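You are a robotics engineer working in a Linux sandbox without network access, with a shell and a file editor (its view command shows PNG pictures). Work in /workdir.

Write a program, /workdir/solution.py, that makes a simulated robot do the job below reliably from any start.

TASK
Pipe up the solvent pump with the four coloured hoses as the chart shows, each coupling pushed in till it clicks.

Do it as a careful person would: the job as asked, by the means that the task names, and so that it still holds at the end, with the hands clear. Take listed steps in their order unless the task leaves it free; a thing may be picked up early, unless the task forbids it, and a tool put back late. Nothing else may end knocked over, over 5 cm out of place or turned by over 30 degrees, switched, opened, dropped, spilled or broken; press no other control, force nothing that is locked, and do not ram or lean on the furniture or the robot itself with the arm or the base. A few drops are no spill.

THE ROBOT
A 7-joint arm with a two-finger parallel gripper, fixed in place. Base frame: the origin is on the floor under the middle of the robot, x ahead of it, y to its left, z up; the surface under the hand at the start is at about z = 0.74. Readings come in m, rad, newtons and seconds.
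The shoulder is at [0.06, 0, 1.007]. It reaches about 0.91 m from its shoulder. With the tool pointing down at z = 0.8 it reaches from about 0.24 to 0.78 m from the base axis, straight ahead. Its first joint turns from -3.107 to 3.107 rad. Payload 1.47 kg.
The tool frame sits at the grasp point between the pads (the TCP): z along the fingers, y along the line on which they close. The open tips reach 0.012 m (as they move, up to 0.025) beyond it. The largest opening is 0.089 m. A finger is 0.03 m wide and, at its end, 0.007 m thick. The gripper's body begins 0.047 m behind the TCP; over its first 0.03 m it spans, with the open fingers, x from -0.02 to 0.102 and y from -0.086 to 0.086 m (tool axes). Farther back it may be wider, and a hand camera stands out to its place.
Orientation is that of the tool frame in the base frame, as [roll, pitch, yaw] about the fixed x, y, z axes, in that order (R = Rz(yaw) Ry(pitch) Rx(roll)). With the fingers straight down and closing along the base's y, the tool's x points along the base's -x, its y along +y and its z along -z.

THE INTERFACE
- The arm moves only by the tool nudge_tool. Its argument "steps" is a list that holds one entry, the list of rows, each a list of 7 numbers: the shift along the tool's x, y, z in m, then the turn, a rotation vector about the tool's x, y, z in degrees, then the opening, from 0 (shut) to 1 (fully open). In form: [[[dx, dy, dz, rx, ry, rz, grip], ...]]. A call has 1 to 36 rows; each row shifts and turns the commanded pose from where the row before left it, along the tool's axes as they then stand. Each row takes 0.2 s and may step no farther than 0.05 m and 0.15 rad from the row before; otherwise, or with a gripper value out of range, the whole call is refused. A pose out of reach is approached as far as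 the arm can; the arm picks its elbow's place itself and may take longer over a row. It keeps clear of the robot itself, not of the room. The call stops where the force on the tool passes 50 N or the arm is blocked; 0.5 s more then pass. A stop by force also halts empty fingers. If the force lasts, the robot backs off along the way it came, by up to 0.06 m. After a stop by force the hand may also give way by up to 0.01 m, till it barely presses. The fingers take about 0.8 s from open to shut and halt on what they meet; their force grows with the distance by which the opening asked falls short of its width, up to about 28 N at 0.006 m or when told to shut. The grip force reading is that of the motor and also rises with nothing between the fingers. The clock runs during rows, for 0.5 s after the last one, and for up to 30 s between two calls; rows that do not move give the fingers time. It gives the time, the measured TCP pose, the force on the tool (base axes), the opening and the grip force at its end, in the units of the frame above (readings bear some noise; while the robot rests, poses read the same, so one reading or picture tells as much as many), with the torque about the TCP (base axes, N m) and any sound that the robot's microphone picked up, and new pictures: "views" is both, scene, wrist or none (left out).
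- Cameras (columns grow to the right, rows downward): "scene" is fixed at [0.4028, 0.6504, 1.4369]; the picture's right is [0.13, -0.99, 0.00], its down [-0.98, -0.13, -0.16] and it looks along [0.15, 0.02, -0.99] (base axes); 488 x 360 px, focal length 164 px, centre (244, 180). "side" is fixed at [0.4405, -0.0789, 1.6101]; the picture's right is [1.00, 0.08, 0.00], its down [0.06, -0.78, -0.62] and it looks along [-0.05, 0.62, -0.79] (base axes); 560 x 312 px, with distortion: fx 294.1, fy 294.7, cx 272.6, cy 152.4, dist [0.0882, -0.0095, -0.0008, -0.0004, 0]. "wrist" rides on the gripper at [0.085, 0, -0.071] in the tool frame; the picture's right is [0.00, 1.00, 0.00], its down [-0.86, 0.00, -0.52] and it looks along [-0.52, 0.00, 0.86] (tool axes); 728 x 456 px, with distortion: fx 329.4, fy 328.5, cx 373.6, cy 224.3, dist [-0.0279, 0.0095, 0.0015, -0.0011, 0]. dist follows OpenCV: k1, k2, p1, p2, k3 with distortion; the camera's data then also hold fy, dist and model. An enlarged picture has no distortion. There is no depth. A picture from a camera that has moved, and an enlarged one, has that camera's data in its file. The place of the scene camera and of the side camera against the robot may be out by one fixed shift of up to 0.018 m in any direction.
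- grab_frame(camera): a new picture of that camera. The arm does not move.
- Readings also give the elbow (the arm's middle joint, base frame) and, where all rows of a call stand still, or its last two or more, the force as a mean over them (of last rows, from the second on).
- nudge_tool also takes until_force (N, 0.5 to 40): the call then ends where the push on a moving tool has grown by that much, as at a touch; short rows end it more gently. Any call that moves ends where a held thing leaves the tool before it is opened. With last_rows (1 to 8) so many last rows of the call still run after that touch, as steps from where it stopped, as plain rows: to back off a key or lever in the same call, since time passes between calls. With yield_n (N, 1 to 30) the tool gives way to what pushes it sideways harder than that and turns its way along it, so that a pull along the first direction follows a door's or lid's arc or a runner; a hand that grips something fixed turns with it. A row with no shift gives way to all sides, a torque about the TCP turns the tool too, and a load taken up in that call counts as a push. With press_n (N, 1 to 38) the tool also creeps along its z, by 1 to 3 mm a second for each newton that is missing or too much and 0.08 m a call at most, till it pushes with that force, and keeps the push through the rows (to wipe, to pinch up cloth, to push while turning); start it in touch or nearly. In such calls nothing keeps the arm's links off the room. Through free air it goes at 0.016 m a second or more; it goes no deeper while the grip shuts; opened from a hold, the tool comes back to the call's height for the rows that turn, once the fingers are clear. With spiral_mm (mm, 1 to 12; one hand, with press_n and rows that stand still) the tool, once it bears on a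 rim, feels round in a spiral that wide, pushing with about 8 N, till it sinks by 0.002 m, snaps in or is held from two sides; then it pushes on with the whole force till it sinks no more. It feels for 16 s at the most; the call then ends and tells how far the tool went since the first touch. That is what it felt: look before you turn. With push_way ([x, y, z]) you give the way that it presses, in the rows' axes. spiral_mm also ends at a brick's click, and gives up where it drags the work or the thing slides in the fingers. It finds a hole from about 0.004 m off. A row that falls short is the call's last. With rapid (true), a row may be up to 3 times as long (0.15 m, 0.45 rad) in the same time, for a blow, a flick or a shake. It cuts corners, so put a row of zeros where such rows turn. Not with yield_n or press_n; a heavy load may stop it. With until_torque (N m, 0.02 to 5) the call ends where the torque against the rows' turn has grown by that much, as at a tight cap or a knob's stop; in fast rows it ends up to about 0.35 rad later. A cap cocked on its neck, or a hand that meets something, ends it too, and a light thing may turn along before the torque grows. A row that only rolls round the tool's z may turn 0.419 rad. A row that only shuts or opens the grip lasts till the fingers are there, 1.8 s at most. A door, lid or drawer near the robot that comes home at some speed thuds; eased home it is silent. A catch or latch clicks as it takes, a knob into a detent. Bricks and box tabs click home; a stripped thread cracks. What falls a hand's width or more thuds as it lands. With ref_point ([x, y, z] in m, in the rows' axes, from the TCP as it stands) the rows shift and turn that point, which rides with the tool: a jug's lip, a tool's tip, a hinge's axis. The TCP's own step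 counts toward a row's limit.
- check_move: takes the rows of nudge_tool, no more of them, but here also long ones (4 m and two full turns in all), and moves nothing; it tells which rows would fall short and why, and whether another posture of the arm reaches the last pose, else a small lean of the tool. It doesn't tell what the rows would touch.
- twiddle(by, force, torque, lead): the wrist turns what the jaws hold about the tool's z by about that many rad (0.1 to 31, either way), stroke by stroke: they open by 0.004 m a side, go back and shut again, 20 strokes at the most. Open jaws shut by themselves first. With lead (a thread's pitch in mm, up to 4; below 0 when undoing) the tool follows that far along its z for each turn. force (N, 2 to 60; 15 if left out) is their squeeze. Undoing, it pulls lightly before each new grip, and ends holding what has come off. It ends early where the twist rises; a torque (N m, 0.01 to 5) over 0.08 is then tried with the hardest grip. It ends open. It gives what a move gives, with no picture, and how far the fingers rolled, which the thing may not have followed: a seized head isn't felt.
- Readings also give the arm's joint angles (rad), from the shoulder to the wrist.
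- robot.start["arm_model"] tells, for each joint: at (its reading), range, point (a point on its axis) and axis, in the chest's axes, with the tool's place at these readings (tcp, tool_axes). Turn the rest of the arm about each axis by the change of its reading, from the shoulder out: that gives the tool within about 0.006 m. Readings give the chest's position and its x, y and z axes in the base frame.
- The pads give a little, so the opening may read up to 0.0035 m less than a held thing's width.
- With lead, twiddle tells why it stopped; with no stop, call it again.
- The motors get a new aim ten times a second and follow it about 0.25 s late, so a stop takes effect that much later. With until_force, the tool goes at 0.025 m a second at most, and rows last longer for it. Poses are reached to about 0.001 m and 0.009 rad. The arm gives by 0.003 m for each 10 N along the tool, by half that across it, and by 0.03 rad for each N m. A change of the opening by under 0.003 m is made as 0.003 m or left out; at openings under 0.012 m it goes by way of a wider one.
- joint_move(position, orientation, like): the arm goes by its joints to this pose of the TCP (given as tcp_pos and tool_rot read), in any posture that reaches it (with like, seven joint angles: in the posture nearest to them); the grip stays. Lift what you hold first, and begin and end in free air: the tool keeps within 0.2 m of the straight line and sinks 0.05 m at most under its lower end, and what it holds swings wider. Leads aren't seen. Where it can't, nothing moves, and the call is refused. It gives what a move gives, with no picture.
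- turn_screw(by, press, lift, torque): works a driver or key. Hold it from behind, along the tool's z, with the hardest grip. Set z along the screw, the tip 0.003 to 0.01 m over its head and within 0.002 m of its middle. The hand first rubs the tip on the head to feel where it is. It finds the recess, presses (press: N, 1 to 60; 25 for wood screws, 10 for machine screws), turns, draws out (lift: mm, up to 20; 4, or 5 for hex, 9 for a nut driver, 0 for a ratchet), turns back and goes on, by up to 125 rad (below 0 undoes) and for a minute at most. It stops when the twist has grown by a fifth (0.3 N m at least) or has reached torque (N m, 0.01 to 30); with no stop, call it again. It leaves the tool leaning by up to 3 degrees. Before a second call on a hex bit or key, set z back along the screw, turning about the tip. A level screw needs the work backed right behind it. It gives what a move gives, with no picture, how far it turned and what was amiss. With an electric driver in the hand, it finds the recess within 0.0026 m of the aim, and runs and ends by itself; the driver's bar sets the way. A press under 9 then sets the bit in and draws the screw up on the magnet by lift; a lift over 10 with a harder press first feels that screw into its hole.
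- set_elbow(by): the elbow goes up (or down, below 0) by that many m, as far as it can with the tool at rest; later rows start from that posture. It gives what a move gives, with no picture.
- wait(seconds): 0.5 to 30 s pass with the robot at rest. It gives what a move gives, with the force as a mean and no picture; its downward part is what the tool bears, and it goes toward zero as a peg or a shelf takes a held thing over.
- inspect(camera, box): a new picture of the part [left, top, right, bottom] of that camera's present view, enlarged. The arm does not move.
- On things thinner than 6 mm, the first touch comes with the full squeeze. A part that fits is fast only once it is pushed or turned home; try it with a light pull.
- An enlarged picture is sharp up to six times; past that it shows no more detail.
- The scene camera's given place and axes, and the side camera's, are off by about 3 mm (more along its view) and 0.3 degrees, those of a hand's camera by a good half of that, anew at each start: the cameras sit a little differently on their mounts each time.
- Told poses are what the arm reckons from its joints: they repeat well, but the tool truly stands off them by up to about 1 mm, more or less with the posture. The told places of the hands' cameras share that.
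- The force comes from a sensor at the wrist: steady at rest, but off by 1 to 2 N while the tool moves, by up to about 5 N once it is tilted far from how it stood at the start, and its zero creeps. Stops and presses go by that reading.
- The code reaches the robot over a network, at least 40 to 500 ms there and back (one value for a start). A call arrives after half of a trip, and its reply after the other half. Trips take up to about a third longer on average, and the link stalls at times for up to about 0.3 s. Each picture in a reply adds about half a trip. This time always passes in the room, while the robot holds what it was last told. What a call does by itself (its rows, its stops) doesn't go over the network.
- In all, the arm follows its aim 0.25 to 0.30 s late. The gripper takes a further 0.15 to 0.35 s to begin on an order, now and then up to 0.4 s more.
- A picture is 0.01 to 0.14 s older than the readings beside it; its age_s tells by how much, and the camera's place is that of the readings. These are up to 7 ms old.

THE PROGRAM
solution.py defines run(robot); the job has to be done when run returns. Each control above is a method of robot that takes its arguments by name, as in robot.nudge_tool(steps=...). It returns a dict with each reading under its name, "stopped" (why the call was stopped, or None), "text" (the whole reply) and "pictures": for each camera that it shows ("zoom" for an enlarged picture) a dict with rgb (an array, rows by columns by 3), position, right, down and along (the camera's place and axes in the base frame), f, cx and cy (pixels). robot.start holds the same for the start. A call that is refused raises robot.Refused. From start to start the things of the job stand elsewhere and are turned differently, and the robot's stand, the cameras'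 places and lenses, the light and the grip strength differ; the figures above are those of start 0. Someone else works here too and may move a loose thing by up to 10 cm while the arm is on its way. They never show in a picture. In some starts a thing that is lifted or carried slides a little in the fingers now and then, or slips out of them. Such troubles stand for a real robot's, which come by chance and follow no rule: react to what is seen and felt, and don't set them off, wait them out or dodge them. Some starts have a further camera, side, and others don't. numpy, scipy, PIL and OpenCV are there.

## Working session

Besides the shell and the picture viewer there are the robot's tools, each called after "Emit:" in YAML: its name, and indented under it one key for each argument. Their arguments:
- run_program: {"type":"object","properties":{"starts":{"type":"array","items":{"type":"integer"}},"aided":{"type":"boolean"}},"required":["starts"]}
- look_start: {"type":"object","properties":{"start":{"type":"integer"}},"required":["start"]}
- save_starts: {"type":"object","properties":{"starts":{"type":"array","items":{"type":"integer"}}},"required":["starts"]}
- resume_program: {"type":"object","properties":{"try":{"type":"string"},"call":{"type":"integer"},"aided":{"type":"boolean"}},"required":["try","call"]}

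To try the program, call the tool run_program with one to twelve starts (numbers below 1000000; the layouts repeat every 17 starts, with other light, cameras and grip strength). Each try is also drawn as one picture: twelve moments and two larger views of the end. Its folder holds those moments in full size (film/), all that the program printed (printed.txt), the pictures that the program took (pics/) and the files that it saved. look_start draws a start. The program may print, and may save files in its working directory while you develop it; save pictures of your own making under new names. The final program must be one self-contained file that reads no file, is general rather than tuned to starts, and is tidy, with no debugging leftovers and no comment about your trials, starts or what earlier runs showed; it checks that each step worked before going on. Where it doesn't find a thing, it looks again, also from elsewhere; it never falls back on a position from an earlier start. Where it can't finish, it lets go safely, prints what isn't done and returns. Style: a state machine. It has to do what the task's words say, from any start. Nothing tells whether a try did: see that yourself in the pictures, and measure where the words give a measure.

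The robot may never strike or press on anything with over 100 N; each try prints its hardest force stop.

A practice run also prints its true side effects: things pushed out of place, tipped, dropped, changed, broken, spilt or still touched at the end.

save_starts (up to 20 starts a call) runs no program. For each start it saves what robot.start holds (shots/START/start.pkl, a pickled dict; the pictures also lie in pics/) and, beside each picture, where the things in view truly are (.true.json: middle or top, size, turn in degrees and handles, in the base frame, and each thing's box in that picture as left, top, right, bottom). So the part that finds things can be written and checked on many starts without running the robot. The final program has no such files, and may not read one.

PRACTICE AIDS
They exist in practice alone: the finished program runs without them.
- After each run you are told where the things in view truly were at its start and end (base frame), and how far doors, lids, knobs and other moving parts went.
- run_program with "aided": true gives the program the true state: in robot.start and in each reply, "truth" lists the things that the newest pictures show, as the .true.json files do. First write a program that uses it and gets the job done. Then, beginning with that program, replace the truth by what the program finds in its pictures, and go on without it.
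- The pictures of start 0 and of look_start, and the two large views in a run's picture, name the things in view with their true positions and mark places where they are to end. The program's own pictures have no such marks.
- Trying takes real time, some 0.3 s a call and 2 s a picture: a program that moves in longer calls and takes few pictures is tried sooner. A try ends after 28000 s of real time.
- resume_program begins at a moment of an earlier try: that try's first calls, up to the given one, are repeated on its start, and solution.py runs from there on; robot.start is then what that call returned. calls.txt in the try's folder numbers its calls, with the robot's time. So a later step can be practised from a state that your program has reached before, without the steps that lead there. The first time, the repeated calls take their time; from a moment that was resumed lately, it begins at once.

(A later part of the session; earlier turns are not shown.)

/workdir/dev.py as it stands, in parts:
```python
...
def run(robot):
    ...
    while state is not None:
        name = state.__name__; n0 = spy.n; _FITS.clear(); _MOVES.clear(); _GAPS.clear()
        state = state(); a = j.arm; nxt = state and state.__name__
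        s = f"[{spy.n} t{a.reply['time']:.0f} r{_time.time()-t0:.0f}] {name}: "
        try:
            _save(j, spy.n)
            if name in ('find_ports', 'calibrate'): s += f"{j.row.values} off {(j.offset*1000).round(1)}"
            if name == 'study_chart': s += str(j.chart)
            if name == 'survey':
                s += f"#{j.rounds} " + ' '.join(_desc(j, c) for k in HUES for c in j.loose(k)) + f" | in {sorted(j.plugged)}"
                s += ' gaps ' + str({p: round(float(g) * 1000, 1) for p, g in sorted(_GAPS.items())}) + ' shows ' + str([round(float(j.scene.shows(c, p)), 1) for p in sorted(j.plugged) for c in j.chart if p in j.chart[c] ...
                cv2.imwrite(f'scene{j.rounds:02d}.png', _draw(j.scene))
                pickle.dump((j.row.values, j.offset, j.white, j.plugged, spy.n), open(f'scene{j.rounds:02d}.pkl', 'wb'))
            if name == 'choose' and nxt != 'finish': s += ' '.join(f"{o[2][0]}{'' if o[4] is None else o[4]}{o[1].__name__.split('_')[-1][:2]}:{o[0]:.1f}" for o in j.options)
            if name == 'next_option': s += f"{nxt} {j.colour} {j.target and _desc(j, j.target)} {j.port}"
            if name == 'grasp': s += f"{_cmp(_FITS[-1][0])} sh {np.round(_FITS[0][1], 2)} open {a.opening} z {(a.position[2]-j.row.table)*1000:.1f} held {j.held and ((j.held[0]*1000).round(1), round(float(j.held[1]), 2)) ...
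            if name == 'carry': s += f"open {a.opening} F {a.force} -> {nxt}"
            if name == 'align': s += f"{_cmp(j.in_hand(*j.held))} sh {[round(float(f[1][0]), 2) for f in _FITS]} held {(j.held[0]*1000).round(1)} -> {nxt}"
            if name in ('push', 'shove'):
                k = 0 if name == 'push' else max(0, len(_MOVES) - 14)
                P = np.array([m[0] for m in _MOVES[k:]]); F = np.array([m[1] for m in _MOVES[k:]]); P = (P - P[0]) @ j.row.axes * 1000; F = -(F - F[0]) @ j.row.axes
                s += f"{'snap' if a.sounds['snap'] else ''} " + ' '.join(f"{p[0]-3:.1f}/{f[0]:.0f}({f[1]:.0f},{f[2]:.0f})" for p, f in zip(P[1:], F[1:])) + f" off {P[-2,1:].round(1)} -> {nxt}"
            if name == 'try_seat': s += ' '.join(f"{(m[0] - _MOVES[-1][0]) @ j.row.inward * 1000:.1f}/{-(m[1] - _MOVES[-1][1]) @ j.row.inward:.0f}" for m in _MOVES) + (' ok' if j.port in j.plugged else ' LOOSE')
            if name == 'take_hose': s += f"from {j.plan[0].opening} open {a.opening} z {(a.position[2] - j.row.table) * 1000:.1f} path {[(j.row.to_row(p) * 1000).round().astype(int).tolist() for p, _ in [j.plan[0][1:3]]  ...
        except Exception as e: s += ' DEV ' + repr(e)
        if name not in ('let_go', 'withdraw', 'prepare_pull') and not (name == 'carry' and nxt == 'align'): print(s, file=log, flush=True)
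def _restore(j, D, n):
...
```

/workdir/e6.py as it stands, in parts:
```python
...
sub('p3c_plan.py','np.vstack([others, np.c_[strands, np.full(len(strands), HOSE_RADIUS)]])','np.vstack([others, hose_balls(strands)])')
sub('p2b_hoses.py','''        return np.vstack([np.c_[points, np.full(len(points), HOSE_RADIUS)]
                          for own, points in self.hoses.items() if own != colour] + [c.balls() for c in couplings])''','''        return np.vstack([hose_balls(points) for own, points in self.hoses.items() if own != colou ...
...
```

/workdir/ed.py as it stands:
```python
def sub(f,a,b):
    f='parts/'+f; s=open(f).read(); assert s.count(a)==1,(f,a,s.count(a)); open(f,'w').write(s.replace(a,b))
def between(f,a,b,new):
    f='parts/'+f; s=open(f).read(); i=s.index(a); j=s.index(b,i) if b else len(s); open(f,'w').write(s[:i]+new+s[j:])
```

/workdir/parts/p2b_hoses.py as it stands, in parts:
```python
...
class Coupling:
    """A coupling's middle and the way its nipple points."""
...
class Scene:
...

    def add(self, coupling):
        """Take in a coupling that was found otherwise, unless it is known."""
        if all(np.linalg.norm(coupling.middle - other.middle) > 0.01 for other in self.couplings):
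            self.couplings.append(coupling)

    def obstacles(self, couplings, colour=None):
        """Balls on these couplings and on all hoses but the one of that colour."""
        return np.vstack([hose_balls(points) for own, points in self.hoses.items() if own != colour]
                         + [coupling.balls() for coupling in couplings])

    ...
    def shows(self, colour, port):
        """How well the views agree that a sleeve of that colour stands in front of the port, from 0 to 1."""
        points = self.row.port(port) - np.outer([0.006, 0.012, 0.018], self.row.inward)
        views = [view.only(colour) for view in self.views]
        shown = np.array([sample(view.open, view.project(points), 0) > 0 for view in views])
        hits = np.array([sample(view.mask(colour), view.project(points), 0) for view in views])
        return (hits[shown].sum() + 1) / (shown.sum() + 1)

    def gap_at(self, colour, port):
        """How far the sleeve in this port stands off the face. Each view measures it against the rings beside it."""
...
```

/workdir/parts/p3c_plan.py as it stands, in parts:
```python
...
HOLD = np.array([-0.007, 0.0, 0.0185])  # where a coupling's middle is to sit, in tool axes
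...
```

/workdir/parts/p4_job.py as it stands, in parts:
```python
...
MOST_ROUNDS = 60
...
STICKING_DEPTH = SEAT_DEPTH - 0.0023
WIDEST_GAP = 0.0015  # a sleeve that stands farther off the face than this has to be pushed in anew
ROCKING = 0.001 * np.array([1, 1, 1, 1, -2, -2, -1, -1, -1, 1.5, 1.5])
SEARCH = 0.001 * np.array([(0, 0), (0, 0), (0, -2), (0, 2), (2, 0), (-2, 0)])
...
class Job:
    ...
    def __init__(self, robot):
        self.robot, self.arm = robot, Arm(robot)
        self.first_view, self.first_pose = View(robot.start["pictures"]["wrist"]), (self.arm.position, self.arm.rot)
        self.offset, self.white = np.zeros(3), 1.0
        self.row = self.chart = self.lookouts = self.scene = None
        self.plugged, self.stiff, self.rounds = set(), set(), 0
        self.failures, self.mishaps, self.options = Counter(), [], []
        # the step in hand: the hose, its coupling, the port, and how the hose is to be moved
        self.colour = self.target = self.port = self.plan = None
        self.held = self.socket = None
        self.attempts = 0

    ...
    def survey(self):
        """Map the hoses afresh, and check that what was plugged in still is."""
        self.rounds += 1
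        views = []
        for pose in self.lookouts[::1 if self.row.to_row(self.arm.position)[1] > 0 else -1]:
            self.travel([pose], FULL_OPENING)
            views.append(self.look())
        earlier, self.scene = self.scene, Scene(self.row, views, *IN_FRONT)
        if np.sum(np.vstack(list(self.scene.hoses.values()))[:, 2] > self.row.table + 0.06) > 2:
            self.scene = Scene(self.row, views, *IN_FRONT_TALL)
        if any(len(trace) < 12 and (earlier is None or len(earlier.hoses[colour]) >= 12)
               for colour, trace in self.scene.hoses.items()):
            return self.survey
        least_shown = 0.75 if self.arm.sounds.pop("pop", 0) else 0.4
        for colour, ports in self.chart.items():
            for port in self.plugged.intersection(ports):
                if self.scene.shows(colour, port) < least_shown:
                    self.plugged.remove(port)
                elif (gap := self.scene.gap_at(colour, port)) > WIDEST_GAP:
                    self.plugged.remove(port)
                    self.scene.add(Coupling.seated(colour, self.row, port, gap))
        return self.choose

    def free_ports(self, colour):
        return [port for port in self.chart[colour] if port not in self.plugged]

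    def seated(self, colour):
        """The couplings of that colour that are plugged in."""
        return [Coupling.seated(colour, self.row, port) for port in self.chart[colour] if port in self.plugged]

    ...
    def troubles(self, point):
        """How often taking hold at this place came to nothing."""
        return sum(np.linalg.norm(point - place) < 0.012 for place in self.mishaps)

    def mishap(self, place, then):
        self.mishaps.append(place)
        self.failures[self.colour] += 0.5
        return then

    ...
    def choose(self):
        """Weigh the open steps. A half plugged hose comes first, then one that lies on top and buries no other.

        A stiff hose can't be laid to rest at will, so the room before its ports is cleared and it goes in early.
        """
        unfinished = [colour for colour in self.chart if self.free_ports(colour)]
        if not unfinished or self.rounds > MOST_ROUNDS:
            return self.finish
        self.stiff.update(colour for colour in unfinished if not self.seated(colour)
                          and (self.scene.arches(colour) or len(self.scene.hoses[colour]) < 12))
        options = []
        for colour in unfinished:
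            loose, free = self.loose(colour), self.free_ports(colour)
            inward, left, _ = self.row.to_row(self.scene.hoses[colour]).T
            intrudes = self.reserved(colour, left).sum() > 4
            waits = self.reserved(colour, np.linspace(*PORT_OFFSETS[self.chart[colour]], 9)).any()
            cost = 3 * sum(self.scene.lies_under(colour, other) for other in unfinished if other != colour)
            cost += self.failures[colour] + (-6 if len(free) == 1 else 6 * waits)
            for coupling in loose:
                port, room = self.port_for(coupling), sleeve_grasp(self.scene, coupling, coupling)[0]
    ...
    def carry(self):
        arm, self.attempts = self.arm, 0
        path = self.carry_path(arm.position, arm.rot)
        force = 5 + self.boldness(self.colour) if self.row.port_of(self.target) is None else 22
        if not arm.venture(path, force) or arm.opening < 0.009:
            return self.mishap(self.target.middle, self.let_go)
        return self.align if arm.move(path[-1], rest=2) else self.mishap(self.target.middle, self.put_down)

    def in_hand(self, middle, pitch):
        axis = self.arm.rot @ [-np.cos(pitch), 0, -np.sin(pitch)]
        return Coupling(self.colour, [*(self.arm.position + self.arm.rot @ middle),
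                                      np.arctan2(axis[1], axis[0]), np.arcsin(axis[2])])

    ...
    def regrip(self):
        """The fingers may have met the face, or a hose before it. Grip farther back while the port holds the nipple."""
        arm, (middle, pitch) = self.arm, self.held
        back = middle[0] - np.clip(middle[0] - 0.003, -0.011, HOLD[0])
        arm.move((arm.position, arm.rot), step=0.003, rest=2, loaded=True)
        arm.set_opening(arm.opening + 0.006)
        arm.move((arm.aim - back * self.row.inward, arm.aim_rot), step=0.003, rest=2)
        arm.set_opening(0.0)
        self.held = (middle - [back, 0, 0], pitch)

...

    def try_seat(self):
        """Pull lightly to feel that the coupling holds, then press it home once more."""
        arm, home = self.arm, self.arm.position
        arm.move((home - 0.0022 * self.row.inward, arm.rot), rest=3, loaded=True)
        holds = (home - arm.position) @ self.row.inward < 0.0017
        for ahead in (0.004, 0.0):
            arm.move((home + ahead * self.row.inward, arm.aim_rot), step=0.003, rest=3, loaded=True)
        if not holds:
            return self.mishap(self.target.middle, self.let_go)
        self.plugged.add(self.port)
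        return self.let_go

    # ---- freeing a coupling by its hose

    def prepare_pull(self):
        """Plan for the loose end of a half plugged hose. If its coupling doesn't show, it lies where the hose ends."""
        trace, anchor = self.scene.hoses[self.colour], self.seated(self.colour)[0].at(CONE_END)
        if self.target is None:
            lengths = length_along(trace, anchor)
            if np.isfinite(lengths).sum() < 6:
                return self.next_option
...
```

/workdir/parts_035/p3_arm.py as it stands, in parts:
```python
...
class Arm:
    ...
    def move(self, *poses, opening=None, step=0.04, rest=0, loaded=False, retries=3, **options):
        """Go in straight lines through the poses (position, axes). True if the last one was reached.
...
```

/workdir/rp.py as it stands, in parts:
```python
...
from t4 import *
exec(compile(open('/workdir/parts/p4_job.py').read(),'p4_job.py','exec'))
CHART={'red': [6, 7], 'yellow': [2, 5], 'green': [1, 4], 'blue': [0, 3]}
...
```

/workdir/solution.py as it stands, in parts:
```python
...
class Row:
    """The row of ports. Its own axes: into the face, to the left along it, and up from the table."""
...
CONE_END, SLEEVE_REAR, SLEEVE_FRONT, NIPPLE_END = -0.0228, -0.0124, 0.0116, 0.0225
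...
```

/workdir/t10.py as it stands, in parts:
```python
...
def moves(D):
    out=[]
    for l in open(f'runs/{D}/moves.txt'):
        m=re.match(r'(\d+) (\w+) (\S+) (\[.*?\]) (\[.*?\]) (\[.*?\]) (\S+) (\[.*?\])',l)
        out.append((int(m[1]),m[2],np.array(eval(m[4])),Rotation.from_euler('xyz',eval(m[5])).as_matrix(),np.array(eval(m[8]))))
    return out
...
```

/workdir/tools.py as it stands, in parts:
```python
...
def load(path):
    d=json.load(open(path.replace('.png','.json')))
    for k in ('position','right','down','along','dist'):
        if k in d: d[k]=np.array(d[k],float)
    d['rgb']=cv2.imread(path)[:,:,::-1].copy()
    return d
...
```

View /workdir/v/a.png

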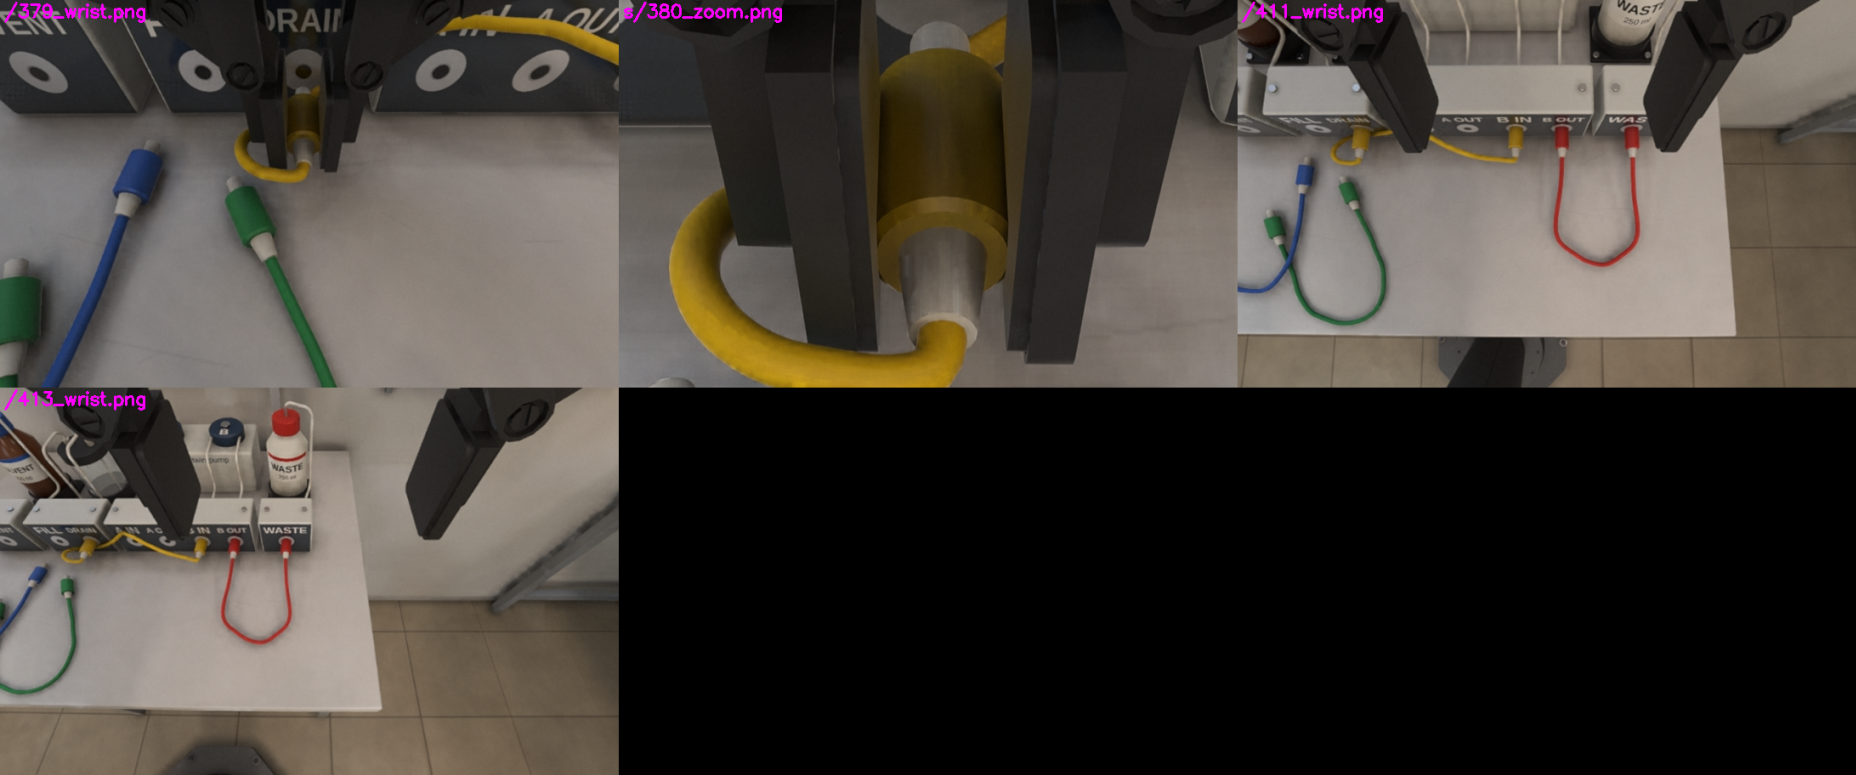

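```bash
cd /workdir && cat > t25.py <<'P'
import glob,re,pickle,sys
from solution import *
for D in sorted(glob.glob('runs/040_*'))+sorted(glob.glob('runs/035_*')):
    S=pickle.load(open(D+'/states.pkl','rb')); M={}
    for l in open(D+'/moves.txt'):
        m=re.match(r'(\d+) \w+ [\d.]+ (\[.*?\]) (\[.*?\])',l); M[int(m[1])]=(np.array(eval(m[2])),Rotation.from_euler('xyz',eval(m[3])).as_matrix())
    L=open(D+'/log.txt').read().split('\n'); out=[]
    for i,l in enumerate(L):
        if 'try_seat:' in l:
            n=int(l[1:].split()[0]); s=S[n]; row=Row(*s['row']); p,R=M[n]
            mid=p+R@s['held'][0]; gap=(s['socket']-mid)@row.inward-SLEEVE_FRONT
            nx=next((k for k in L[i:] if 'survey' in k and 'gaps' in k),'')
            g=eval(re.search(r'gaps (\{.*?\})',nx)[1]).get(s['port']) if nx else None
            out.append(f"{s['port']}:{gap*1000:.1f}/{g}")
    print(D[-8:],' '.join(out))
P
python3 t25.py
```

```text
start299 6:0.3/-0.1 7:-0.3/0.3 0:0.1/-0.1 3:-0.0/-0.1 1:0.0/-0.2 4:-0.2/-0.3 2:-0.1/0.2 5:-0.4/-0.0
start304 7:0.4/0.2 4:-0.1/-0.0 1:0.2/-0.2 2:-0.4/-0.0 5:-0.2/-0.2 3:-0.2/-0.2 0:-0.1/-0.1 6:-0.2/-0.1
start305 2:-0.1/-0.1 5:-0.0/-0.2 0:0.5/-0.1 3:-0.0/-0.1 6:-0.1/-0.2 7:0.1/0.2 1:0.3/0.1 4:-0.1/0.0
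start308 0:1.0/0.1 3:0.5/-0.3 2:-0.1/-0.2 5:-0.1/0.0 6:0.1/0.0 7:0.1/0.0 4:-0.3/-0.2 1:0.7/0.1
start315 6:0.1/0.0 7:-0.1/0.1 5:-0.2/0.0 2:0.8/0.9 3:-0.3/-0.3 0:-0.1/0.0 4:0.6/1.7 5:-0.4/-0.2 1:-0.1/-0.0
start332 6:-0.3/-0.2 7:0.1/0.1 5:0.4/-0.0 2:0.6/0.5 3:2.1/2.1 4:2.0/1.6 0:-0.6/-0.2
start349 6:-0.0/-0.2 7:-0.0/-0.0 5:-0.2/-0.1 2:1.6/1.1 3:1.1/0.0 0:0.1/-0.3 4:2.0/2.0 5:0.1/-0.3 1:0.5/-0.2 2:0.6/0.1 4:2.1/1.3
start366 6:-0.0/-0.2 7:1.1/-0.0 5:-0.4/-0.1 2:0.8/0.3 4:0.1/0.6 1:0.2/-0.1 3:1.7/1.5 0:0.4/0.0
start298 6:-0.0/-0.2 7:-0.3/0.1 5:0.8/-0.1 2:0.2/2.8 2:0.9/1.8 3:-0.5/-0.1 0:1.2/-0.0 1:0.1/-0.0 4:1.2/1.3 2:2.4/None 4:1.4/1.2
start306 4:-0.5/-0.1 1:-0.0/-0.0 7:-0.4/0.0 6:-0.2/-0.0 5:-0.2/0.2 2:-0.1/0.2 3:0.5/0.5 0:-0.5/-0.1
```

```bash
cd /workdir && cp -r parts parts_040 && python3 - <<'P'
from ed import *
sub('p4_job.py','''WIDEST_GAP = 0.0015  # a sleeve that stands farther off the face than this has to be pushed in anew
''','''# how far a sleeve may stand off the face: to be home, to be left as it is, and to be latched at all
HOME_GAP, WIDEST_GAP, LATCHED_GAP = 0.0007, 0.0015, 0.0026
''')
sub('p4_job.py','''        self.failures, self.mishaps, self.options = Counter(), [], []
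''','''        self.failures, self.mishaps, self.options, self.ajar = Counter(), [], [], []
''')
between('p4_job.py','''        least_shown = 0.75 if self.arm''','''    def free_ports''','''        return self.check_ports

    def check_ports(self):
        """See that what was plugged in still is, and note the couplings that have crept out a little."""
        least_shown, self.ajar = 0.75 if self.arm.sounds.pop("pop", 0) else 0.4, []
        for colour, ports in self.chart.items():
            for port in self.plugged.intersection(ports):
                if self.scene.shows(colour, port) < least_shown:
                    self.plugged.remove(port)
                elif (gap := self.scene.gap_at(colour, port)) > WIDEST_GAP:
                    self.scene.add(coupling := Coupling.seated(colour, self.row, port, gap))
                    if gap > LATCHED_GAP:
                        self.plugged.remove(port)
                    elif not self.troubles(coupling.middle):
                        self.ajar.append((-20, self.grasp, colour, coupling, port))
        return self.choose

''')
sub('p4_job.py','''        """Map the hoses afresh, and check that what was plugged in still is."""''','''        """Map the hoses afresh. If one of them has just gone out of sight, look once more."""''')
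sub('p4_job.py','''        if not unfinished or self.rounds > MOST_ROUNDS:''','''        if not (unfinished or self.ajar) or self.rounds > MOST_ROUNDS:''')
sub('p4_job.py','''        options = []
        for colour in unfinished:''','''        options = list(self.ajar)
        for colour in unfinished:''')
sub('p4_job.py','''        arm, self.attempts = self.arm, 0
''','''        arm, self.attempts = self.arm, 0
        self.plugged.discard(self.port)
''')
sub('p4_job.py','''np.clip(middle[0] - 0.003, -0.011, HOLD[0])''','''np.clip(middle[0] - 0.003, -0.011, -0.0095)''')
between('p4_job.py','''    def try_seat(self):''','''    # ---- freeing''','''    def press_home(self, position, lead):
        """Aim that far beyond the position, then ease off. Returns how far the sleeve stands off the face."""
        for ahead in (lead, 0.0):
            self.arm.move((position + ahead * self.row.inward, self.arm.aim_rot), step=0.003, rest=3, loaded=True)
        return (self.socket - self.in_hand(*self.held).middle) @ self.row.inward - SLEEVE_FRONT

    def try_seat(self):
        """Pull lightly to feel that the coupling holds, then press it home once more."""
        arm, home = self.arm, self.arm.position
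        arm.move((home - 0.0022 * self.row.inward, arm.rot), rest=3, loaded=True)
        holds = (home - arm.position) @ self.row.inward < 0.0017
        gap = self.press_home(home, 0.004)
        if not holds:
            return self.mishap(self.target.middle, self.let_go)
        if gap > HOME_GAP:
            self.regrip()
            self.press_home(arm.position + gap * self.row.inward, 0.005)
        self.plugged.add(self.port)
        return self.let_go

''')
between('p2b_hoses.py','''    def add(self, coupling):''','''    def obstacles''','''    def add(self, coupling):
        """Take in a coupling that was measured otherwise, in place of any that was found there."""
        self.couplings = [other for other in self.couplings if np.linalg.norm(coupling.middle - other.middle) > 0.01]
        self.couplings.append(coupling)

''')
s=open('dev.py').read()
s=s.replace("if name == 'survey':\n","if name == 'check_ports':\n").replace("s += f\"#{j.rounds} \"","s += f\"survey: #{j.rounds} \"").replace("not in ('let_go', 'withdraw', 'prepare_pull')","not in ('let_go', 'withdraw', 'prepare_pull', 'survey')")
open('dev.py','w').write(s)
P
cat ed.py; grep -n "survey" sm.py t4.py rp.py | head; sed -n '/def survey/,/def free_ports/p' parts/p4_job.py; cat x_lim.py
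```

```text
def sub(f,a,b):
    f='parts/'+f; s=open(f).read(); assert s.count(a)==1,(f,a,s.count(a)); open(f,'w').write(s.replace(a,b))
def between(f,a,b,new):
    f='parts/'+f; s=open(f).read(); i=s.index(a); j=s.index(b,i) if b else len(s); open(f,'w').write(s[:i]+new+s[j:])
sm.py:17:        if name=='survey':
t4.py:1:# offline replay of surveys: python3 t4.py run k...
rp.py:1:# decision replay: job(run, round) gives a Job with that survey's scene
    def survey(self):
        """Map the hoses afresh. If one of them has just gone out of sight, look once more."""
        self.rounds += 1
        views = []
        for pose in self.lookouts[::1 if self.row.to_row(self.arm.position)[1] > 0 else -1]:
            self.travel([pose], FULL_OPENING)
            views.append(self.look())
        earlier, self.scene = self.scene, Scene(self.row, views, *IN_FRONT)
        if np.sum(np.vstack(list(self.scene.hoses.values()))[:, 2] > self.row.table + 0.06) > 2:
            self.scene = Scene(self.row, views, *IN_FRONT_TALL)
        if any(len(trace) < 12 and (earlier is None or len(earlier.hoses[colour]) >= 12)
               for colour, trace in self.scene.hoses.items()):
            return self.survey
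        return self.check_ports

    def check_ports(self):
        """See that what was plugged in still is, and note the couplings that have crept out a little."""
        least_shown, self.ajar = 0.75 if self.arm.sounds.pop("pop", 0) else 0.4, []
        for colour, ports in self.chart.items():
            for port in self.plugged.intersection(ports):
                if self.scene.shows(colour, port) < least_shown:
                    self.plugged.remove(port)
                elif (gap := self.scene.gap_at(colour, port)) > WIDEST_GAP:
                    self.scene.add(coupling := Coupling.seated(colour, self.row, port, gap))
                    if gap > LATCHED_GAP:
                        self.plugged.remove(port)
                    elif not self.troubles(coupling.middle):
                        self.ajar.append((-20, self.grasp, colour, coupling, port))
        return self.choose

    def free_ports(self, colour):
MOST_ROUNDS=22
```

```bash
cd /workdir && python3 - <<'P'
from ed import *
sub('p4_job.py','''                    elif not self.troubles(coupling.middle):
''','''                    elif self.failures[port] < 2:
                        self.failures[port] += 1
''')
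s=open('dev.py').read()
s=s.replace('s += f"survey: #{j.rounds} "','s = s.replace("check_ports", "survey") + f"#{j.rounds} "')
s=s.replace("""+ (' ok' if j.port in j.plugged else ' LOOSE')""","""+ (' ok' if j.port in j.plugged else ' LOOSE') + f" gap {((j.socket - j.in_hand(*j.held).middle) @ j.row.inward - SLEEVE_FRONT) * 1000:.1f}" """)
open('dev.py','w').write(s)
P
./build.sh x_lim.py
```

```text
1715 lines
```

Emit:
run_program:
  starts: [383,400,417,434,401,402,403,404]

```text
start 383: the program ran to its end; ended at 1350 s after 628 calls; force stops 0; side effects: none; picture: runs/041_start383/film.png
truly, at the start (base frame, m): green hose middle [0.372, 0.08, 0.745]; green coupling middle [0.418, 0.174, 0.748], turned -55.0 degrees; green coupling middle [0.476, 0.088, 0.747], turned -56.0 degrees; red hose middle [0.319, 0.074, 0.743]; red coupling middle [0.414, 0.117, 0.747], turned -97.0 degrees; red coupling middle [0.404, 0.014, 0.747], turned -95.0 degrees; blue hose middle [0.356, -0.072, 0.743]; blue coupling middle [0.454, -0.035, 0.747], turned -99.0 degrees; blue coupling middle [0.438, -0.137, 0.747], turned -98.0 degrees; yellow hose middle [0.568, -0.178, 0.805]; yellow coupling middle [0.597, -0.144, 0.75], turned -95.0 degrees; yellow coupling middle [0.578, -0.256, 0.748], turned -94.0 degrees
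truly, at the end (base frame, m): green hose middle [0.405, 0.041, 0.76]; green coupling middle [0.488, 0.128, 0.77], turned -90.0 degrees; green coupling middle [0.488, -0.047, 0.77], turned -91.0 degrees; red hose middle [0.398, -0.195, 0.756]; red coupling middle [0.488, -0.155, 0.77], turned -90.0 degrees; red coupling middle [0.488, -0.235, 0.77], turned -90.0 degrees; blue hose middle [0.412, 0.11, 0.759]; blue coupling middle [0.488, 0.215, 0.77], turned -90.0 degrees; blue coupling middle [0.488, 0.005, 0.77], turned -91.0 degrees; yellow hose middle [0.481, -0.006, 0.787]; yellow coupling middle [0.488, 0.075, 0.77], turned -86.0 degrees; yellow coupling middle [0.487, -0.104, 0.77], turned -88.0 degrees
All four hoses are connected.

start 400: the program ran to its end; ended at 1545 s after 732 calls; force stops 0; side effects: none; picture: runs/041_start400/film.png
truly, at the start (base frame, m): green hose middle [0.372, 0.08, 0.745]; green coupling middle [0.418, 0.174, 0.748], turned -55.0 degrees; green coupling middle [0.476, 0.088, 0.747], turned -56.0 degrees; red hose middle [0.319, 0.074, 0.743]; red coupling middle [0.414, 0.117, 0.747], turned -97.0 degrees; red coupling middle [0.404, 0.014, 0.747], turned -95.0 degrees; blue hose middle [0.356, -0.072, 0.743]; blue coupling middle [0.454, -0.035, 0.747], turned -99.0 degrees; blue coupling middle [0.438, -0.137, 0.747], turned -98.0 degrees; yellow hose middle [0.568, -0.178, 0.805]; yellow coupling middle [0.597, -0.144, 0.75], turned -95.0 degrees; yellow coupling middle [0.578, -0.256, 0.748], turned -94.0 degrees
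truly, at the end (base frame, m): green hose middle [0.406, 0.041, 0.755]; green coupling middle [0.488, 0.128, 0.769], turned -90.0 degrees; green coupling middle [0.487, -0.047, 0.77], turned -91.0 degrees; red hose middle [0.398, -0.196, 0.756]; red coupling middle [0.488, -0.155, 0.77], turned -90.0 degrees; red coupling middle [0.488, -0.235, 0.77], turned -90.0 degrees; blue hose middle [0.411, 0.11, 0.758]; blue coupling middle [0.488, 0.214, 0.77], turned -87.0 degrees; blue coupling middle [0.488, 0.006, 0.77], turned -93.0 degrees; yellow hose middle [0.481, -0.007, 0.788]; yellow coupling middle [0.487, 0.075, 0.77], turned -87.0 degrees; yellow coupling middle [0.488, -0.103, 0.771], turned -90.0 degrees
All four hoses are connected.

start 417: the program ran to its end; ended at 1829 s after 840 calls; force stops 0; side effects: none; picture: runs/041_start417/film.png
truly, at the start (base frame, m): green hose middle [0.372, 0.08, 0.745]; green coupling middle [0.418, 0.174, 0.748], turned -55.0 degrees; green coupling middle [0.476, 0.088, 0.747], turned -56.0 degrees; red hose middle [0.319, 0.074, 0.743]; red coupling middle [0.414, 0.117, 0.747], turned -97.0 degrees; red coupling middle [0.404, 0.014, 0.747], turned -95.0 degrees; blue hose middle [0.356, -0.072, 0.743]; blue coupling middle [0.454, -0.035, 0.747], turned -99.0 degrees; blue coupling middle [0.438, -0.137, 0.747], turned -98.0 degrees; yellow hose middle [0.568, -0.178, 0.805]; yellow coupling middle [0.597, -0.144, 0.75], turned -95.0 degrees; yellow coupling middle [0.578, -0.256, 0.748], turned -94.0 degrees
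truly, at the end (base frame, m): green hose middle [0.407, 0.042, 0.754]; green coupling middle [0.488, 0.128, 0.77], turned -90.0 degrees; green coupling middle [0.488, -0.047, 0.77], turned -91.0 degrees; red hose middle [0.398, -0.195, 0.756]; red coupling middle [0.488, -0.155, 0.77], turned -90.0 degrees; red coupling middle [0.488, -0.235, 0.77], turned -90.0 degrees; blue hose middle [0.41, 0.109, 0.757]; blue coupling middle [0.488, 0.214, 0.77], turned -87.0 degrees; blue coupling middle [0.487, 0.005, 0.769], turned -91.0 degrees; yellow hose middle [0.482, 0.003, 0.779]; yellow coupling middle [0.488, 0.076, 0.77], turned -88.0 degrees; yellow coupling middle [0.487, -0.103, 0.77], turned -89.0 degrees
All four hoses are connected.

start 434: the program ran to its end; ended at 1497 s after 646 calls; force stops 0; side effects: none; picture: runs/041_start434/film.png
truly, at the start (base frame, m): green hose middle [0.372, 0.08, 0.745]; green coupling middle [0.418, 0.174, 0.748], turned -55.0 degrees; green coupling middle [0.476, 0.088, 0.747], turned -56.0 degrees; red hose middle [0.319, 0.074, 0.743]; red coupling middle [0.414, 0.117, 0.747], turned -97.0 degrees; red coupling middle [0.404, 0.014, 0.747], turned -95.0 degrees; blue hose middle [0.356, -0.072, 0.743]; blue coupling middle [0.454, -0.035, 0.747], turned -99.0 degrees; blue coupling middle [0.438, -0.137, 0.747], turned -98.0 degrees; yellow hose middle [0.568, -0.178, 0.805]; yellow coupling middle [0.597, -0.144, 0.75], turned -95.0 degrees; yellow coupling middle [0.578, -0.256, 0.748], turned -94.0 degrees; spares carton middle [0.725, -0.41, 0.975], turned -93.0 degrees; stock jar middle [0.725, -0.41, 1.242], turned -99.0 degrees; spares carton middle [0.725, -0.482, 0.975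], turned -90.0 degrees; stock jar middle [0.725, -0.482, 1.242], turned -90.0 degrees
truly, at the end (base frame, m): green hose middle [0.405, 0.041, 0.759]; green coupling middle [0.488, 0.128, 0.77], turned -89.0 degrees; green coupling middle [0.488, -0.047, 0.77], turned -91.0 degrees; red hose middle [0.398, -0.195, 0.756]; red coupling middle [0.488, -0.155, 0.77], turned -90.0 degrees; red coupling middle [0.488, -0.235, 0.77], turned -90.0 degrees; blue hose middle [0.412, 0.111, 0.758]; blue coupling middle [0.488, 0.215, 0.77], turned -89.0 degrees; blue coupling middle [0.488, 0.005, 0.77], turned -91.0 degrees; yellow hose middle [0.481, -0.008, 0.788]; yellow coupling middle [0.488, 0.075, 0.77], turned -86.0 degrees; yellow coupling middle [0.487, -0.103, 0.77], turned -89.0 degrees
All four hoses are connected.

start 401: the program ran to its end; ended at 1288 s after 594 calls; force stops 0; side effects: none; picture: runs/041_start401/film.png
truly, at the start (base frame, m): green hose middle [0.587, 0.277, 0.743]; green coupling middle [0.657, 0.35, 0.747], turned -88.0 degrees; green coupling middle [0.689, 0.218, 0.747], turned -92.0 degrees; red hose middle [0.425, 0.082, 0.745]; red coupling middle [0.466, 0.169, 0.747], turned -57.0 degrees; red coupling middle [0.52, 0.113, 0.748], turned -43.0 degrees; blue hose middle [0.454, 0.091, 0.743]; blue coupling middle [0.546, 0.138, 0.747], turned -95.0 degrees; blue coupling middle [0.542, 0.026, 0.747], turned -98.0 degrees; yellow hose middle [0.47, -0.035, 0.743]; yellow coupling middle [0.577, -0.028, 0.747], turned -113.0 degrees; yellow coupling middle [0.527, -0.12, 0.747], turned -114.0 degrees; spares carton middle [0.825, -0.36, 0.975], turned -93.0 degrees; spares carton middle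 [0.825, -0.432, 0.975], turned -90.0 degrees; stock jar middle [0.825, -0.36, 1.242], turned -99.0 degrees
truly, at the end (base frame, m): green hose middle [0.51, 0.088, 0.755]; green coupling middle [0.588, 0.178, 0.77], turned -90.0 degrees; green coupling middle [0.588, 0.003, 0.77], turned -90.0 degrees; red hose middle [0.498, -0.146, 0.758]; red coupling middle [0.588, -0.105, 0.77], turned -90.0 degrees; red coupling middle [0.588, -0.185, 0.77], turned -90.0 degrees; blue hose middle [0.512, 0.161, 0.757]; blue coupling middle [0.588, 0.265, 0.77], turned -89.0 degrees; blue coupling middle [0.588, 0.055, 0.77], turned -91.0 degrees; yellow hose middle [0.506, 0.037, 0.759]; yellow coupling middle [0.588, 0.126, 0.77], turned -90.0 degrees; yellow coupling middle [0.588, -0.053, 0.77], turned -90.0 degrees
All four hoses are connected.

start 402: the program ran to its end; ended at 1349 s after 574 calls; force stops 0; side effects: none; picture: runs/041_start402/film.png
truly, at the start (base frame, m): green hose middle [0.245, 0.182, 0.742]; green coupling middle [0.255, 0.289, 0.748], turned -34.0 degrees; green coupling middle [0.339, 0.222, 0.747], turned -34.0 degrees; red hose middle [0.272, 0.313, 0.743]; red coupling middle [0.318, 0.407, 0.747], turned -56.0 degrees; red coupling middle [0.376, 0.321, 0.747], turned -56.0 degrees; blue hose middle [0.524, 0.057, 0.743]; blue coupling middle [0.564, 0.154, 0.747], turned -52.0 degrees; blue coupling middle [0.628, 0.071, 0.747], turned -52.0 degrees; yellow hose middle [0.564, -0.005, 0.745]; yellow coupling middle [0.597, 0.093, 0.747], turned -49.0 degrees; yellow coupling middle [0.667, 0.016, 0.747], turned -49.0 degrees
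truly, at the end (base frame, m): green hose middle [0.399, 0.245, 0.759]; green coupling middle [0.396, 0.365, 0.77], turned -44.0 degrees; green coupling middle [0.52, 0.242, 0.77], turned -46.0 degrees; red hose middle [0.561, 0.072, 0.757]; red coupling middle [0.596, 0.165, 0.77], turned -45.0 degrees; red coupling middle [0.653, 0.108, 0.77], turned -45.0 degrees; blue hose middle [0.354, 0.298, 0.762]; blue coupling middle [0.335, 0.427, 0.77], turned -45.0 degrees; blue coupling middle [0.483, 0.278, 0.77], turned -45.0 degrees; yellow hose middle [0.438, 0.207, 0.757]; yellow coupling middle [0.433, 0.328, 0.77], turned -45.0 degrees; yellow coupling middle [0.56, 0.202, 0.77], turned -45.0 degrees
All four hoses are connected.

start 403: the program ran to its end; ended at 1026 s after 465 calls; force stops 0; side effects: none; picture: runs/041_start403/film.png
truly, at the start (base frame, m): green hose middle [0.35, 0.214, 0.745]; green coupling middle [0.44, 0.278, 0.747], turned -82.0 degrees; green coupling middle [0.439, 0.15, 0.748], turned -97.0 degrees; red hose middle [0.422, 0.15, 0.743]; red coupling middle [0.502, 0.217, 0.747], turned -80.0 degrees; red coupling middle [0.522, 0.115, 0.747], turned -82.0 degrees; blue hose middle [0.406, 0.023, 0.743]; blue coupling middle [0.504, 0.06, 0.747], turned -99.0 degrees; blue coupling middle [0.487, -0.043, 0.747], turned -99.0 degrees; yellow hose middle [0.313, -0.027, 0.743]; yellow coupling middle [0.39, 0.044, 0.748], turned -77.0 degrees; yellow coupling middle [0.414, -0.059, 0.747], turned -78.0 degrees; spares carton middle [0.775, -0.31, 0.975], turned -93.0 degrees; stock jar middle [0.775, -0.31, 1.242], turned -99.0 degrees; spares carton middle [0.775, -0.382, 0.975], turned -90.0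 degrees; stock jar middle [0.775, -0.382, 1.242], turned -90.0 degrees
truly, at the end (base frame, m): green hose middle [0.455, 0.141, 0.758]; green coupling middle [0.538, 0.228, 0.77], turned -90.0 degrees; green coupling middle [0.538, 0.053, 0.77], turned -91.0 degrees; red hose middle [0.448, -0.096, 0.755]; red coupling middle [0.538, -0.055, 0.77], turned -90.0 degrees; red coupling middle [0.538, -0.135, 0.77], turned -90.0 degrees; blue hose middle [0.462, 0.211, 0.763]; blue coupling middle [0.538, 0.315, 0.77], turned -90.0 degrees; blue coupling middle [0.538, 0.105, 0.77], turned -90.0 degrees; yellow hose middle [0.455, 0.087, 0.76]; yellow coupling middle [0.538, 0.176, 0.77], turned -89.0 degrees; yellow coupling middle [0.538, -0.003, 0.77], turned -91.0 degrees
All four hoses are connected.

start 404: the program ran to its end; ended at 1074 s after 506 calls; force stops 0; side effects: none; picture: runs/041_start404/film.png
truly, at the start (base frame, m): green hose middle [0.419, 0.326, 0.743]; green coupling middle [0.522, 0.348, 0.747], turned -108.0 degrees; green coupling middle [0.49, 0.249, 0.747], turned -108.0 degrees; red hose middle [0.461, 0.081, 0.743]; red coupling middle [0.524, 0.165, 0.747], turned -67.0 degrees; red coupling middle [0.565, 0.069, 0.747], turned -67.0 degrees; blue hose middle [0.421, -0.145, 0.748]; blue coupling middle [0.497, -0.076, 0.748], turned -79.0 degrees; blue coupling middle [0.522, -0.179, 0.748], turned -81.0 degrees; yellow hose middle [0.419, -0.134, 0.743]; yellow coupling middle [0.528, -0.139, 0.747], turned -120.0 degrees; yellow coupling middle [0.462, -0.227, 0.747], turned -122.0 degrees
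truly, at the end (base frame, m): green hose middle [0.506, 0.091, 0.754]; green coupling middle [0.588, 0.178, 0.77], turned -90.0 degrees; green coupling middle [0.588, 0.003, 0.77], turned -91.0 degrees; red hose middle [0.497, -0.146, 0.762]; red coupling middle [0.588, -0.105, 0.77], turned -91.0 degrees; red coupling middle [0.588, -0.185, 0.77], turned -89.0 degrees; blue hose middle [0.512, 0.16, 0.76]; blue coupling middle [0.588, 0.265, 0.77], turned -89.0 degrees; blue coupling middle [0.588, 0.055, 0.77], turned -91.0 degrees; yellow hose middle [0.506, 0.037, 0.757]; yellow coupling middle [0.588, 0.126, 0.77], turned -90.0 degrees; yellow coupling middle [0.588, -0.053, 0.77], turned -90.0 degrees
All four hoses are connected.
```

```bash
cd /workdir && ls runs | tail -9 && cp -r parts parts_041 2>/dev/null; for s in 383 400 417 434 401 402 403 404; do echo "== $s $(grep -c 'survey:' runs/041_start$s/log.txt) rounds; $(grep 'survey:' runs/041_start$s/log.txt | tail -1 | sed -E 's/.*gaps (\{[^}]*\}).*/\1/')"; grep -h "heard" runs/041_start$s/log.txt | sed 's/ *call//' | tr '\n' ';'; grep "try_seat:" runs/041_start$s/log.txt | sed -E 's/.*(ok|LOOSE) gap/\1/' | tr '\n' ' '; echo; done
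```

```text
040_start366
041_start383
041_start400
041_start401
041_start402
041_start403
041_start404
041_start417
041_start434
== 383 13 rounds; {0: 0.2, 1: 0.1, 2: 0.4, 3: 0.3, 4: -0.0, 5: 1.0, 6: 0.1, 7: 0.2}
ok 0.5 ok 0.1 ok -0.2 ok 0.6 ok -0.8 ok 0.4 ok -0.8 ok -0.0 
== 400 15 rounds; {0: 0.1, 1: 0.8, 2: 0.8, 3: 0.3, 4: 0.2, 5: 0.1, 6: -0.1, 7: 0.0}
ok -0.0 ok 0.4 ok 0.0 ok 0.9 ok -1.1 ok 1.2 ok 0.3 ok 0.4 
== 417 18 rounds; {0: 0.5, 1: 0.6, 2: -0.0, 3: 2.0, 4: 0.3, 5: 1.4, 6: 0.2, 7: 0.3}
 359 heard pop;ok 0.1 ok -0.1 ok -0.1 LOOSE 1.6 ok 0.7 ok 0.5 ok 1.8 ok 0.4 ok 1.1 
== 434 12 rounds; {0: 0.2, 1: -0.1, 2: 0.2, 3: 0.6, 4: -0.2, 5: 0.7, 6: 0.1, 7: 0.0}
ok 0.4 ok 0.3 ok -0.1 ok 0.2 ok -0.8 ok 1.0 ok -0.1 ok -0.0 
== 401 12 rounds; {0: -0.2, 1: -0.2, 2: -0.2, 3: -0.2, 4: -0.3, 5: -0.3, 6: -0.2, 7: -0.2}
ok 0.4 ok -0.1 ok 0.2 ok 0.2 ok 0.1 ok 0.9 ok 0.3 ok -0.5 
== 402 12 rounds; {0: 0.1, 1: -0.1, 2: 0.0, 3: 0.2, 4: -0.1, 5: 0.2, 6: 0.1, 7: -0.1}
ok -0.4 ok -0.2 ok -0.6 ok -0.3 ok -0.1 ok -0.1 ok -0.3 ok -0.0 
== 403 10 rounds; {0: 0.0, 1: -0.2, 2: -0.2, 3: -0.1, 4: -0.1, 5: 0.0, 6: -0.2, 7: -0.2}
ok -0.0 ok 0.2 ok -0.0 ok 0.0 ok -0.3 ok 0.3 ok 0.0 ok 0.1 
== 404 10 rounds; {0: 0.2, 1: -0.1, 2: 0.2, 3: -0.1, 4: 0.2, 5: -0.1, 6: -0.2, 7: 0.1}
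ok 0.4 ok -0.3 ok 0.3 ok 0.2 ok 0.3 ok 0.0 ok 0.0 ok 1.5 
```

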